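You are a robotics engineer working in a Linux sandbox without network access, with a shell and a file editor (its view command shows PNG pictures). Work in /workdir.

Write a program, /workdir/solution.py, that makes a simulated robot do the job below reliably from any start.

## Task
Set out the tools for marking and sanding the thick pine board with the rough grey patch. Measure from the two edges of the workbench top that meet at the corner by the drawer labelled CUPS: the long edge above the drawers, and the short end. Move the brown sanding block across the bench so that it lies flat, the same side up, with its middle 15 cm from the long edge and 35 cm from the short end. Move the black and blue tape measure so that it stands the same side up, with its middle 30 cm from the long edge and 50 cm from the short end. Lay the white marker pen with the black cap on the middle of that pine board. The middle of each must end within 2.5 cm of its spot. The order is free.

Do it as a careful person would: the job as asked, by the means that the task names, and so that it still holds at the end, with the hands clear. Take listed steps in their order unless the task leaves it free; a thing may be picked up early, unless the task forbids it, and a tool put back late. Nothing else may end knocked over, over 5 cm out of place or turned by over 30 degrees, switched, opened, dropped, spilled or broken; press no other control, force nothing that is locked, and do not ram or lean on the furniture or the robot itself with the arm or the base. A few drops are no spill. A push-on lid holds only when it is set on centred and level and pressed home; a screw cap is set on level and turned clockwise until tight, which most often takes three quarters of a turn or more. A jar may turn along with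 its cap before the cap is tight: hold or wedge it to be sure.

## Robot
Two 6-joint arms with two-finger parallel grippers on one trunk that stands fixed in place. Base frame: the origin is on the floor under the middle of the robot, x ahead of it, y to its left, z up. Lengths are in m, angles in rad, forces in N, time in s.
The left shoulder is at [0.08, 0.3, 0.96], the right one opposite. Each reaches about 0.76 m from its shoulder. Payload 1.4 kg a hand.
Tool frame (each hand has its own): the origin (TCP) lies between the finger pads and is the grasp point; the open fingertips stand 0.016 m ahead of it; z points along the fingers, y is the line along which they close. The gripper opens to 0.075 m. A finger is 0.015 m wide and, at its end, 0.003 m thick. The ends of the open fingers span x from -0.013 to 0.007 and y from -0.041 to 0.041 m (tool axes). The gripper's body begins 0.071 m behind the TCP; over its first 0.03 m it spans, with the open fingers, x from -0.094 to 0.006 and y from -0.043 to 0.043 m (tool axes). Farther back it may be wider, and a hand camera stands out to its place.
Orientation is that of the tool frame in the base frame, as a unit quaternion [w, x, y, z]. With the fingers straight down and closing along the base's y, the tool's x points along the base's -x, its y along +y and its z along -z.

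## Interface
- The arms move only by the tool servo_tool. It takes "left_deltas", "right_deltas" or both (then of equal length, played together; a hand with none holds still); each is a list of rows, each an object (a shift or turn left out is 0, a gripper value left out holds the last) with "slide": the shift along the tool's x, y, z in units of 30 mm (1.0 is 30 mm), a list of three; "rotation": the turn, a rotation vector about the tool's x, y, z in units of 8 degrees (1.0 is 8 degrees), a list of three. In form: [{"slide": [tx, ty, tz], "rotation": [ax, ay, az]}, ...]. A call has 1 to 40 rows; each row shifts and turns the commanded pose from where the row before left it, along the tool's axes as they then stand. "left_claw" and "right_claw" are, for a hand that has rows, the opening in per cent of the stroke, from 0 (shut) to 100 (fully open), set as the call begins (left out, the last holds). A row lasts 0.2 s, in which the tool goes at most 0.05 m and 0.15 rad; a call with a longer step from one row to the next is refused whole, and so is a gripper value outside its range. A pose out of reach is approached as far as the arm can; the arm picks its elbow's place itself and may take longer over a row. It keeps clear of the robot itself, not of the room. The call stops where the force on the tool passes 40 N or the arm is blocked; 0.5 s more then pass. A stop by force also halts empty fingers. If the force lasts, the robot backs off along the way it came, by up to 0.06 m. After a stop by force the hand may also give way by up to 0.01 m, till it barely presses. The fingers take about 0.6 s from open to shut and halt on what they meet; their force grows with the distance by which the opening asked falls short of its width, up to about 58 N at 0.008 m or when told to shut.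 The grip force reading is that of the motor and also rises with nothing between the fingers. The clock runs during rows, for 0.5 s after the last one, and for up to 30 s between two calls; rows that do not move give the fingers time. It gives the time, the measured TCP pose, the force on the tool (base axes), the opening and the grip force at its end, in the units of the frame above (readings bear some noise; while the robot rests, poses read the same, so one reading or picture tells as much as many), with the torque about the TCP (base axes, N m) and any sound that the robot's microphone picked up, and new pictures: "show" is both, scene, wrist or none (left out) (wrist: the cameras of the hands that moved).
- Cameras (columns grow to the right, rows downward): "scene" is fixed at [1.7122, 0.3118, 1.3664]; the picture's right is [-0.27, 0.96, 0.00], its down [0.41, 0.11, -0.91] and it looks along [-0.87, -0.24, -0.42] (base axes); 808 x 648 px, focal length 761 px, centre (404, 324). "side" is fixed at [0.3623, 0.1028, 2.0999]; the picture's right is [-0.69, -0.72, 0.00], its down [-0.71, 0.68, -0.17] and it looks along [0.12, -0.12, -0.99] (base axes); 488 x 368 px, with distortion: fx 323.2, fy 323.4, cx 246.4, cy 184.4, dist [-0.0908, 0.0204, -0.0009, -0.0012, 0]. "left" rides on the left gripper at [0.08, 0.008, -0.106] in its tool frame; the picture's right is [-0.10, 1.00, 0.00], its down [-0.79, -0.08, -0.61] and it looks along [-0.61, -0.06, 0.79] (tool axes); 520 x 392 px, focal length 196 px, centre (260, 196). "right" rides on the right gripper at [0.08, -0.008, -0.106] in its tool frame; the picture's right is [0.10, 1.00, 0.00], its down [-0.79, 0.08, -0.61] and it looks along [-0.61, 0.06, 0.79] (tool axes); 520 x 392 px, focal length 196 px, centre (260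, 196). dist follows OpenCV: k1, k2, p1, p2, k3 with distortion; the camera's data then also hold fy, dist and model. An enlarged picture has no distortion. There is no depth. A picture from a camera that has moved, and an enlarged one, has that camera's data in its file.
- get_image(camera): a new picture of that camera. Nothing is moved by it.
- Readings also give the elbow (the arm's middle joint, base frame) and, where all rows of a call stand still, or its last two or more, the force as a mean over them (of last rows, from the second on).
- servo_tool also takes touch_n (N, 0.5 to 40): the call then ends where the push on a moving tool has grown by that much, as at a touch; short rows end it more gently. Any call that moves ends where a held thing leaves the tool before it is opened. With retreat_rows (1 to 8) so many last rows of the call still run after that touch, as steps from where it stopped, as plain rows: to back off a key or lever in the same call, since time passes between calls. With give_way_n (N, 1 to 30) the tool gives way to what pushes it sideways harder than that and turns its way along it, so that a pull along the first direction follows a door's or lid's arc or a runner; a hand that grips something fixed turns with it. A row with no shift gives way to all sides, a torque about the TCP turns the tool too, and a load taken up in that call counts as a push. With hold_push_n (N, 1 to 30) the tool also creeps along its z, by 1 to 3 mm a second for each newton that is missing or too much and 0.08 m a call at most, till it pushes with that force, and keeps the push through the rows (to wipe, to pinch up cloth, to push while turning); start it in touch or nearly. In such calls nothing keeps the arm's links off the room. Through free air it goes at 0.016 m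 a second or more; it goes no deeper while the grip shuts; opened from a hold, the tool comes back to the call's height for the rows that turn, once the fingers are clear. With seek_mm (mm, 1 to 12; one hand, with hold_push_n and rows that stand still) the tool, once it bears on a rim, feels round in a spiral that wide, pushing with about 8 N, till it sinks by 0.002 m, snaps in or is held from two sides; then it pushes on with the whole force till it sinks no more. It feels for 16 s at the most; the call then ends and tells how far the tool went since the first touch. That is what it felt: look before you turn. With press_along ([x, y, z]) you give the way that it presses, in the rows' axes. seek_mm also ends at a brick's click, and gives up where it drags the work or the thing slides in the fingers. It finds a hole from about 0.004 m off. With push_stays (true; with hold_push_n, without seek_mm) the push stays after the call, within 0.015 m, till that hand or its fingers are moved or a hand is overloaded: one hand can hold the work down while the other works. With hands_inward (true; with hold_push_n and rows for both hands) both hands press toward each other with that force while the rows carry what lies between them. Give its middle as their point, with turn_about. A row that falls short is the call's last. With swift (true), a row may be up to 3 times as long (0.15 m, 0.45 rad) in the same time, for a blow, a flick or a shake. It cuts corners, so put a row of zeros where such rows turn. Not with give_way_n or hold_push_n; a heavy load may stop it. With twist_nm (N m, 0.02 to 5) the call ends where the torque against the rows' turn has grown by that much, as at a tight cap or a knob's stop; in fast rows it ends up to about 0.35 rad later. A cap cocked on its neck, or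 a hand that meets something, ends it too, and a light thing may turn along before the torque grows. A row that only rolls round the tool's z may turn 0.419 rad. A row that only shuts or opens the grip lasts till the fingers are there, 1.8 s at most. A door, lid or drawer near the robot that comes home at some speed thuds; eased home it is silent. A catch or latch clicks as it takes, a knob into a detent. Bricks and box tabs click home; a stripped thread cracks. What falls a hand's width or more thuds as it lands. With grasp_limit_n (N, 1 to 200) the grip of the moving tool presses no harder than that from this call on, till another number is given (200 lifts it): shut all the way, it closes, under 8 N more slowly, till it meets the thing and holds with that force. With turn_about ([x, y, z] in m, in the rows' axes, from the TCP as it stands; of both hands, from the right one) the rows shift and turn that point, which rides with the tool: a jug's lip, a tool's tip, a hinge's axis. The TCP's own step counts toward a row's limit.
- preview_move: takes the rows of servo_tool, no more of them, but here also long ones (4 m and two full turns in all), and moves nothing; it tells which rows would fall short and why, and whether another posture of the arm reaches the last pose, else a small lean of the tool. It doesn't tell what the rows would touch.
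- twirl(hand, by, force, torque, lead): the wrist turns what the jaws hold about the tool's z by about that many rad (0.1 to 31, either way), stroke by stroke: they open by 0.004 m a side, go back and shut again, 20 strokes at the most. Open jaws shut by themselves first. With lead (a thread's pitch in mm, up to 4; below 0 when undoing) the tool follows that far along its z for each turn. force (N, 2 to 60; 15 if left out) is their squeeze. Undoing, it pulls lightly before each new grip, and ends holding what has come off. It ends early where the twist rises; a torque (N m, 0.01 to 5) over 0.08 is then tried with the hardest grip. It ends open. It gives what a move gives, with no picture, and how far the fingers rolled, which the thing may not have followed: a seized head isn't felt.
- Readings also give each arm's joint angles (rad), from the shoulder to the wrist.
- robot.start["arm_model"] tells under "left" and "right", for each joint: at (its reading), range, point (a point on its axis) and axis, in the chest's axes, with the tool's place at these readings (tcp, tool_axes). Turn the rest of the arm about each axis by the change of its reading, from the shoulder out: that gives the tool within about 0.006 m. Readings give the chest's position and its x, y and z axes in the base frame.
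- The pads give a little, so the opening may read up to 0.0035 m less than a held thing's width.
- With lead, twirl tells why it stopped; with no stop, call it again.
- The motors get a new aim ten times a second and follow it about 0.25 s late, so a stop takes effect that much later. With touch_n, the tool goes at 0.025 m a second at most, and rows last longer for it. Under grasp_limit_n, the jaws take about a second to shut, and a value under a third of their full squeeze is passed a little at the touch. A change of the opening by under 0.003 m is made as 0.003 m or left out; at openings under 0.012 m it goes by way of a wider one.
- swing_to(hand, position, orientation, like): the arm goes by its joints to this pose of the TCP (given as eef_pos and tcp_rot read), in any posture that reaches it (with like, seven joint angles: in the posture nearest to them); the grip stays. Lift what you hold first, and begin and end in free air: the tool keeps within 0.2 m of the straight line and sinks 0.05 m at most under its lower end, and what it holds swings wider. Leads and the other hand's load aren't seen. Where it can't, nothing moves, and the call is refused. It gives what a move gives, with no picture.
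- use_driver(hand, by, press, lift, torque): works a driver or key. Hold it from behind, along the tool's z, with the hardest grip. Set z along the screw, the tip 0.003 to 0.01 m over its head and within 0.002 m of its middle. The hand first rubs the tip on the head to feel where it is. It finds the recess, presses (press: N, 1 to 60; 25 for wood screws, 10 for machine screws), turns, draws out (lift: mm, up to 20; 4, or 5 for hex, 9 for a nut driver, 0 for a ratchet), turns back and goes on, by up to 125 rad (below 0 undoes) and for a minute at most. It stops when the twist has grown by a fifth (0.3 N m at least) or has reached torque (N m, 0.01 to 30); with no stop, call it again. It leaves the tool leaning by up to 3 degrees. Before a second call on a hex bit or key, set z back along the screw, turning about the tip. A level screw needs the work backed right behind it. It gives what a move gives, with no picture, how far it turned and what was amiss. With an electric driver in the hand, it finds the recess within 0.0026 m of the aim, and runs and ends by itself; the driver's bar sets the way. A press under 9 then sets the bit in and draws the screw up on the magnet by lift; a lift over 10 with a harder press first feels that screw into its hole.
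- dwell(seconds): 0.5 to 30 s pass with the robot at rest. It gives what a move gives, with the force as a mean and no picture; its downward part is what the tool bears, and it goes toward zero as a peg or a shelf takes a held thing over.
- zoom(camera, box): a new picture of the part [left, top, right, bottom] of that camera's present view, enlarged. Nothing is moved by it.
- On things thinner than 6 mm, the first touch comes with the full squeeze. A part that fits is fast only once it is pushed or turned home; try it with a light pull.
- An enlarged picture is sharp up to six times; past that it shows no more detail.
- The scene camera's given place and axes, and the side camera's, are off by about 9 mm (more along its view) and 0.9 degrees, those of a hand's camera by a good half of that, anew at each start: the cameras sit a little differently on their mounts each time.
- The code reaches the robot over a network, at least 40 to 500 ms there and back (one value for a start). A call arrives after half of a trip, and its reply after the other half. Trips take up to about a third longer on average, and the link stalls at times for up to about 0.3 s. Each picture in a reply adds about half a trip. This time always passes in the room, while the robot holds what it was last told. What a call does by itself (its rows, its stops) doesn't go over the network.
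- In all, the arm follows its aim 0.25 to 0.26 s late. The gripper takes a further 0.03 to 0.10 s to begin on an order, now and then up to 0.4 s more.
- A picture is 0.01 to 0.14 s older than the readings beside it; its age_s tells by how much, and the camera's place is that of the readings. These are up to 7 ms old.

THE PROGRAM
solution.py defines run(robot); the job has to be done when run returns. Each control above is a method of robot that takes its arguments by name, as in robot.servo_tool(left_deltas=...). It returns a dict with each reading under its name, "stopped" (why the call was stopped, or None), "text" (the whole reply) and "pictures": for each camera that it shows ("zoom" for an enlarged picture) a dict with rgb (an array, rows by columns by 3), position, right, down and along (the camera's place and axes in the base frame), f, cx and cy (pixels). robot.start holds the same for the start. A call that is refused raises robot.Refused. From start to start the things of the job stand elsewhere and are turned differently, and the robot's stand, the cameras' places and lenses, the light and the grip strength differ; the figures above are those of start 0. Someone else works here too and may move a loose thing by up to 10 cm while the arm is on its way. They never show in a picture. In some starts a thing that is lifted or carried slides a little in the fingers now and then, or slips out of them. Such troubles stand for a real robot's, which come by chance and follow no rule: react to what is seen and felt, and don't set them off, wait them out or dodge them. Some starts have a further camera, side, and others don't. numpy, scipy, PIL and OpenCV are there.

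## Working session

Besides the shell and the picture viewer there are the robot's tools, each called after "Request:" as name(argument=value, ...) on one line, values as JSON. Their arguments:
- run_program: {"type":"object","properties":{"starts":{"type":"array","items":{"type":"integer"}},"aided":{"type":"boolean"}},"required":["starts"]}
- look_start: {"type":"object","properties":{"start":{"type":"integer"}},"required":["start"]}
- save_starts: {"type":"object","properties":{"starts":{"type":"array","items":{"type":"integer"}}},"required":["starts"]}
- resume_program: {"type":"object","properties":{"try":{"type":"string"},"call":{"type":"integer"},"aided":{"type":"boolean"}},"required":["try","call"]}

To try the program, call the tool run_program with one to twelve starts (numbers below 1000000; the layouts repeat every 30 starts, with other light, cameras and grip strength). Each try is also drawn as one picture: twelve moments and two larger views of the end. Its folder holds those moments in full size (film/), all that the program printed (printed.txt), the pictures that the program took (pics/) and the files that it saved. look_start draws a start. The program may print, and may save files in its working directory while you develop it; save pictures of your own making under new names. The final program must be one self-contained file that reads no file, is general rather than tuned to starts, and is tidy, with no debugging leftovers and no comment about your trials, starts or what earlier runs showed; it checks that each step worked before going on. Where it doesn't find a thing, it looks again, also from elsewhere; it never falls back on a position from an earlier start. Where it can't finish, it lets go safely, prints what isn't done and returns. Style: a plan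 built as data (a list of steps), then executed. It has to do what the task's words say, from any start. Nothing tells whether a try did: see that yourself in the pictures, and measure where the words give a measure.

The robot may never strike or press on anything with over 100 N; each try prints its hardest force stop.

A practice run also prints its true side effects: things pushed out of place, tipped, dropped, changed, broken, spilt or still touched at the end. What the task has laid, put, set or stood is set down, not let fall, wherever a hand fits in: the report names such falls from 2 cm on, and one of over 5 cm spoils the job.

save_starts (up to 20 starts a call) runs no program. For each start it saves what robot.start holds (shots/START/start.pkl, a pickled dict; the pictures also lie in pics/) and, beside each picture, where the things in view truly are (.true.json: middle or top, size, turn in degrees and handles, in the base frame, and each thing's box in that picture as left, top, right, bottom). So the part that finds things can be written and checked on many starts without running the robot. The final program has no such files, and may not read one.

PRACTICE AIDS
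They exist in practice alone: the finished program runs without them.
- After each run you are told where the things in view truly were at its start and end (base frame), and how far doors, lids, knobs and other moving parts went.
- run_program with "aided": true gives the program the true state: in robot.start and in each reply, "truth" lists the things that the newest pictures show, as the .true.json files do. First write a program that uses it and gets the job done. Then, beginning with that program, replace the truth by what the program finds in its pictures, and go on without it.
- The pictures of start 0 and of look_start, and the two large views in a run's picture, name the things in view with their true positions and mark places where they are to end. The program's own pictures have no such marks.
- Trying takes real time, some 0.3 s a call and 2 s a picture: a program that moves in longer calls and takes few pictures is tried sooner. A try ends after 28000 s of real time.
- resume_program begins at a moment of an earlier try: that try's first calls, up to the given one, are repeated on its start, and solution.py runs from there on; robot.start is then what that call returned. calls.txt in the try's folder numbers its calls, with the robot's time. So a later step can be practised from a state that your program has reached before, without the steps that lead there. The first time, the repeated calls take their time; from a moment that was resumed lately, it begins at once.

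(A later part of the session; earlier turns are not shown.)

```bash
cd /workdir; for s in 026_start514 027_start521 027_start529 028_start530; do echo == $s; awk '{printf "%s:%s%s ", $1,$2,($4=="get_image"?"I":"")}' runs/$s/calls.txt; echo; ls runs/$s/pics | grep png | tr '\n' ' '; echo; ls runs/$s/film | tr '\n' ' '; echo; done
```

```text
== 026_start514
1:2.3 2:6.6 3:6.8I 4:9.6 5:9.8I 6:16.5 7:16.8I 8:19.0 9:19.3I 10:25.8 11:29.8 12:30.1I 13:32.8 14:33.1I 15:39.8 16:40.0I 17:42.4 18:42.6I 19:49.1 20:62.2 21:62.5I 22:64.8 23:65.9 24:66.2I 25:68.4 26:72.2 27:73.5 28:74.9 29:76.9 30:78.1 31:80.2 32:82.1 33:84.0 34:85.3 35:86.9 36:88.1 37:89.2 38:90.8 39:93.3 40:96.1 41:96.3I 42:101.8 43:102.1I 44:107.2 45:107.5I 46:108.9 47:110.1 48:112.1 49:112.4I 50:114.6 51:117.4 52:118.8 53:119.9 54:121.8 55:123.2 56:125.2 57:127.2 58:129.2 59:130.3 60:132.1 61:133.3 62:134.4 63:136.2 64:138.6 65:141.4 66:141.7I 67:145.3 68:149.3 69:149.6I 70:154.5 71:154.8I 72:156.2 73:158.2 74:159.4 75:159.6I 76:162.0 77:163.6 78:164.7 79:166.0 80:167.1 81:168.7 82:172.9 83:173.1I 84:174.8 85:176.2 86:179.0 87:180.5 88:184.0 89:185.5 90:189.5 91:193.5 92:193.8I 93:196.5 94:196.7I 95:203.4 96:203.9I 97:206.2 98:206.5I 99:212.9 100:216.9 101:217.2I 102:219.9 103:220.2I 104:226.8 105:227.1I 106:229.4 107:229.7I 108:236.2 109:245.8 110:246.0I 111:247.6 112:248.7 113:250.0 114:252.0 115:253.1 116:253.3I 117:255.5 118:257.1 119:258.2 120:259.4 121:261.0 122:265.1 123:265.4I 124:267.1 125:268.4 126:270.0 127:270.3I 128:272.0 129:273.4 130:273.6I 131:275.4 132:277.3 133:279.3 134:279.6I 135:281.1 136:282.7 137:283.9 138:285.2 139:287.8 140:290.5 141:290.8I 142:292.4 143:296.2 144:300.2 145:300.4I 146:303.1 147:303.4I 148:310.1 149:310.4I 150:312.6 151:312.9I 152:319.4 153:323.4 154:323.6I 155:326.3 156:326.6I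 157:333.3 158:333.5I 159:335.8 160:336.0I 161:342.5 
000_left.png 000_right.png 000_scene.png 000_side.png 004_left.png 006_left.png 009_left.png 011_left.png 015_right.png 018_right.png 021_right.png 023_right.png 028_left.png 031_left.png 054_left.png 057_left.png 060_left.png 064_left.png 085_left.png 089_right.png 092_right.png 096_right.png 106_right.png 116_left.png 119_left.png 121_left.png 124_left.png 127_right.png 130_right.png 132_right.png 135_right.png 139_right.png 145_right.png 153_right.png 157_right.png 161_right.png 165_right.png 173_right.png 177_left.png 179_left.png 182_left.png 184_left.png 187_right.png 189_right.png 192_right.png 194_right.png 
00_0s.png 01_26s.png 02_49s.png 03_80s.png 04_96s.png 05_115s.png 06_136s.png 07_164s.png 08_194s.png 09_246s.png 10_291s.png 11_343s.png 
== 027_start521
1:2.2 2:4.5 3:7.0 4:11.2 5:11.6I 6:14.4 7:14.8I 8:21.7 9:22.0I 10:24.5 11:24.8I 12:31.5 13:35.6 14:36.0I 15:38.9 16:39.3I 17:46.1 18:46.5I 19:48.9 20:49.3I 21:55.9 22:71.8 23:72.1I 24:73.6 25:75.7 26:76.1I 27:77.7 28:79.2 29:80.5 30:82.7 31:83.9 32:85.3 33:89.1 34:90.7 35:92.3 36:94.2 37:95.7 38:97.5 39:99.6 40:101.7 41:103.1 42:105.4 43:106.8 44:108.1 45:109.4 46:110.8 47:112.1 48:113.5 49:116.9 50:119.6 51:122.6 52:122.9I 53:128.4 54:128.7I 55:134.0 56:134.4I 57:136.2 58:138.3 59:138.6I 60:140.2 61:142.3 62:145.0 63:146.5 64:147.8 65:150.2 66:151.7 67:154.0 68:156.4 69:158.9 70:160.4 71:161.9 72:163.2 73:164.5 74:165.8 75:168.1 76:171.0 77:171.4I 78:173.5 79:176.8 80:178.5 81:182.6 82:183.0I 83:188.1 84:188.4I 85:190.0 86:192.1 87:193.5 88:194.8 89:195.1I 90:196.7 91:198.6 92:200.0 93:201.3 94:202.7 95:207.2 96:207.6I 97:210.1 98:212.3 99:214.0 100:216.7 101:218.4 102:224.1 103:228.1 104:228.5I 105:231.3 106:231.8I 107:238.6 108:239.0I 109:241.5 110:241.9I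 111:248.6 112:252.7 113:253.1I 114:256.1 115:256.4I 116:263.4 117:263.8I 118:266.2 119:266.6I 120:273.2 121:281.4 122:285.1 123:285.4I 124:287.1 125:289.2 126:290.4 127:290.9I 128:293.1 129:294.6 130:296.0 131:297.4 132:301.7 133:302.1I 134:304.0 135:305.4 136:307.7 137:309.4 138:309.8I 139:311.7 140:312.0I 141:313.7 142:316.1 143:318.6 144:319.0I 145:320.6 146:322.2 147:323.4 148:324.7 149:328.2 150:331.0 151:331.4I 152:333.2 153:338.2 154:342.2 155:342.6I 156:345.6 157:346.0I 158:352.9 159:353.2I 160:355.8 161:356.2I 162:362.9 163:367.0 164:367.4I 165:370.2 166:370.6I 167:377.5 168:377.9I 169:380.3 170:380.7I 171:387.4 
000_left.png 000_right.png 000_scene.png 000_side.png 006_left.png 009_left.png 012_left.png 014_left.png 018_right.png 021_right.png 024_right.png 026_right.png 031_left.png 034_left.png 068_left.png 071_left.png 073_left.png 077_left.png 098_left.png 104_right.png 107_right.png 113_right.png 121_right.png 130_left.png 133_left.png 135_left.png 137_left.png 141_right.png 143_right.png 146_right.png 148_right.png 153_right.png 157_right.png 164_right.png 169_right.png 171_right.png 176_right.png 184_right.png 188_left.png 190_left.png 193_left.png 195_left.png 198_right.png 200_right.png 203_right.png 205_right.png 
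00_0s.png 01_22s.png 02_56s.png 03_84s.png 04_100s.png 05_120s.png 06_154s.png 07_183s.png 08_218s.png 09_263s.png 10_331s.png 11_388s.png 
== 027_start529
1:2.2 2:6.2 3:6.3I 4:8.7 5:8.8I 6:15.3 7:15.4I 8:17.4 9:17.5I 10:23.8 11:27.6 12:27.7I 13:30.1 14:30.2I 15:36.7 16:36.8I 17:38.8 18:38.9I 19:45.1 20:55.2 21:55.2I 22:56.4 23:57.4 24:58.4 25:60.2 26:60.3I 27:62.2 28:63.2 29:64.2 30:67.8 31:69.0 32:70.2 33:71.6 34:73.2 35:74.8 36:76.2 37:77.2 38:78.4 39:79.4 40:81.0 41:83.4 42:86.0 43:86.1I 44:91.5 45:91.6I 46:96.2 47:96.3I 48:98.3 49:99.3 50:99.3I 51:101.4 52:104.0 53:105.2 54:107.3 55:108.5 56:110.3 57:111.3 58:112.3 59:113.3 60:114.3 61:117.1 62:119.2 63:121.2 64:123.2 65:124.6 66:128.8 67:128.9I 68:131.4 69:131.5I 70:138.0 71:138.1I 72:140.1 73:140.2I 74:146.5 75:150.3 76:150.4I 77:152.8 78:152.9I 79:159.4 80:159.5I 81:161.5 82:161.6I 83:167.9 84:177.7 85:177.8I 86:179.2 87:180.2 88:182.1 89:183.1 90:183.2I 91:185.3 92:187.9 93:189.1 94:190.8 95:192.0 96:193.8 97:195.6 98:197.4 99:198.4 100:199.8 101:200.8 102:201.8 103:203.2 104:205.4 105:208.0 106:208.1I 107:211.4 108:215.2 109:215.3I 110:219.8 111:219.9I 112:222.0 113:223.0 114:223.1I 115:224.9 116:226.1 117:227.1 118:228.1 119:232.1 120:232.2I 121:233.6 122:234.8 123:235.8 124:235.9I 125:237.6 126:237.7I 127:239.6 128:241.4 129:243.1 130:243.2I 131:244.5 132:245.8 133:246.9 134:248.1 135:251.3 136:253.9 137:254.0I 138:255.5 139:259.1 140:263.0 141:263.1I 142:265.6 143:265.7I 144:272.1 145:272.2I 146:274.3 147:274.4I 148:280.6 149:284.4 150:284.5I 151:287.0 152:287.1I 153:293.6 154:293.7I 155:295.7 156:295.8I 157:302.1 
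000_left.png 000_right.png 000_scene.png 000_side.png 004_left.png 006_left.png 009_left.png 011_left.png 015_right.png 018_right.png 021_right.png 023_right.png 028_left.png 034_left.png 055_left.png 058_left.png 060_left.png 064_left.png 085_left.png 088_left.png 090_left.png 093_left.png 097_right.png 099_right.png 102_right.png 104_right.png 109_left.png 114_left.png 132_left.png 136_right.png 138_right.png 142_right.png 148_right.png 153_right.png 155_right.png 159_right.png 167_right.png 172_left.png 174_left.png 176_left.png 178_left.png 182_right.png 184_right.png 186_right.png 189_right.png 
00_0s.png 01_24s.png 02_45s.png 03_68s.png 04_86s.png 05_104s.png 06_131s.png 07_159s.png 08_188s.png 09_223s.png 10_263s.png 11_302s.png 
== 028_start530
1:2.2 2:6.4 3:6.5I 4:8.9 5:8.9I 6:15.3 7:15.4I 8:17.4 9:17.5I 10:23.7 11:27.5 12:27.6I 13:30.0 14:30.1I 15:36.5 16:36.5I 17:38.5 18:38.6I 19:44.8 20:57.5 21:57.5I 22:58.7 23:59.7 24:60.6 25:62.4 26:63.4 27:64.4 28:64.4I 29:65.6 30:67.4 31:68.3 32:71.7 33:72.9 34:74.0 35:75.4 36:76.6 37:78.2 38:79.3 39:80.7 40:81.7 41:83.1 42:84.0 43:85.4 44:86.4 45:87.3 46:89.1 47:92.3 48:94.9 49:95.0I 50:100.3 51:100.4I 52:105.0 53:105.1I 54:106.2 55:108.2 56:109.4 57:113.6 58:113.6I 59:116.1 60:116.1I 61:122.5 62:122.6I 63:124.6 64:124.7I 65:130.9 66:134.7 67:134.8I 68:137.2 69:137.2I 70:143.7 71:143.7I 72:145.7 73:145.8I 74:152.0 75:163.5 76:163.6I 77:164.8 78:166.6 79:166.6I 80:168.6 81:171.2 82:172.9 83:174.3 84:176.3 85:177.3 86:178.4 87:179.3 88:180.3 89:181.3 90:184.6 91:187.2 92:189.2 93:191.2 94:192.3 95:196.5 96:196.6I 97:199.0 98:199.1I 99:205.5 100:205.5I 101:207.6 102:207.6I 103:213.8 104:217.6 105:217.7I 106:220.1 107:220.2I 108:226.6 109:226.6I 110:228.7 111:228.7I 112:234.9 113:243.8 114:243.8I 115:245.0 116:246.1 117:247.7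 118:248.6 119:248.7I 120:250.6 121:253.2 122:254.3 123:256.1 124:257.3 125:259.0 126:260.8 127:262.6 128:263.6 129:264.9 130:265.9 131:266.9 132:269.0 133:271.6 134:271.7I 135:274.8 136:278.6 137:278.7I 138:283.0 139:283.0I 140:284.1 141:285.7 142:286.7 143:287.6 144:287.7I 145:289.4 146:290.6 147:291.6 148:292.7 149:296.7 150:296.8I 151:298.2 152:299.3 153:301.3 154:301.4I 155:303.2 156:303.2I 157:304.2 158:306.2 159:308.2 160:308.2I 161:309.4 162:310.7 163:311.7 164:312.9 165:315.2 166:317.8 167:317.9I 168:319.2 169:323.0 170:326.8 171:326.8I 172:329.2 173:329.3I 174:335.7 175:335.8I 176:337.8 177:337.8I 178:344.1 179:347.8 180:347.9I 181:350.3 182:350.4I 183:356.8 184:356.8I 185:358.8 186:358.9I 187:365.1 
000_left.png 000_right.png 000_scene.png 000_side.png 004_left.png 006_left.png 009_left.png 011_left.png 015_right.png 018_right.png 021_right.png 023_right.png 028_left.png 036_left.png 062_left.png 065_left.png 067_left.png 074_left.png 076_left.png 079_left.png 081_left.png 085_right.png 087_right.png 090_right.png 092_right.png 097_left.png 100_left.png 120_left.png 122_left.png 124_left.png 127_left.png 130_right.png 133_right.png 135_right.png 137_right.png 141_left.png 147_left.png 163_left.png 167_right.png 169_right.png 174_right.png 181_right.png 185_right.png 187_right.png 192_right.png 199_right.png 204_left.png 206_left.png 208_left.png 210_left.png 214_right.png 216_right.png 218_right.png 220_right.png 
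00_0s.png 01_24s.png 02_57s.png 03_78s.png 04_95s.png 05_114s.png 06_152s.png 07_185s.png 08_220s.png 09_261s.png 10_323s.png 11_365s.png 
```

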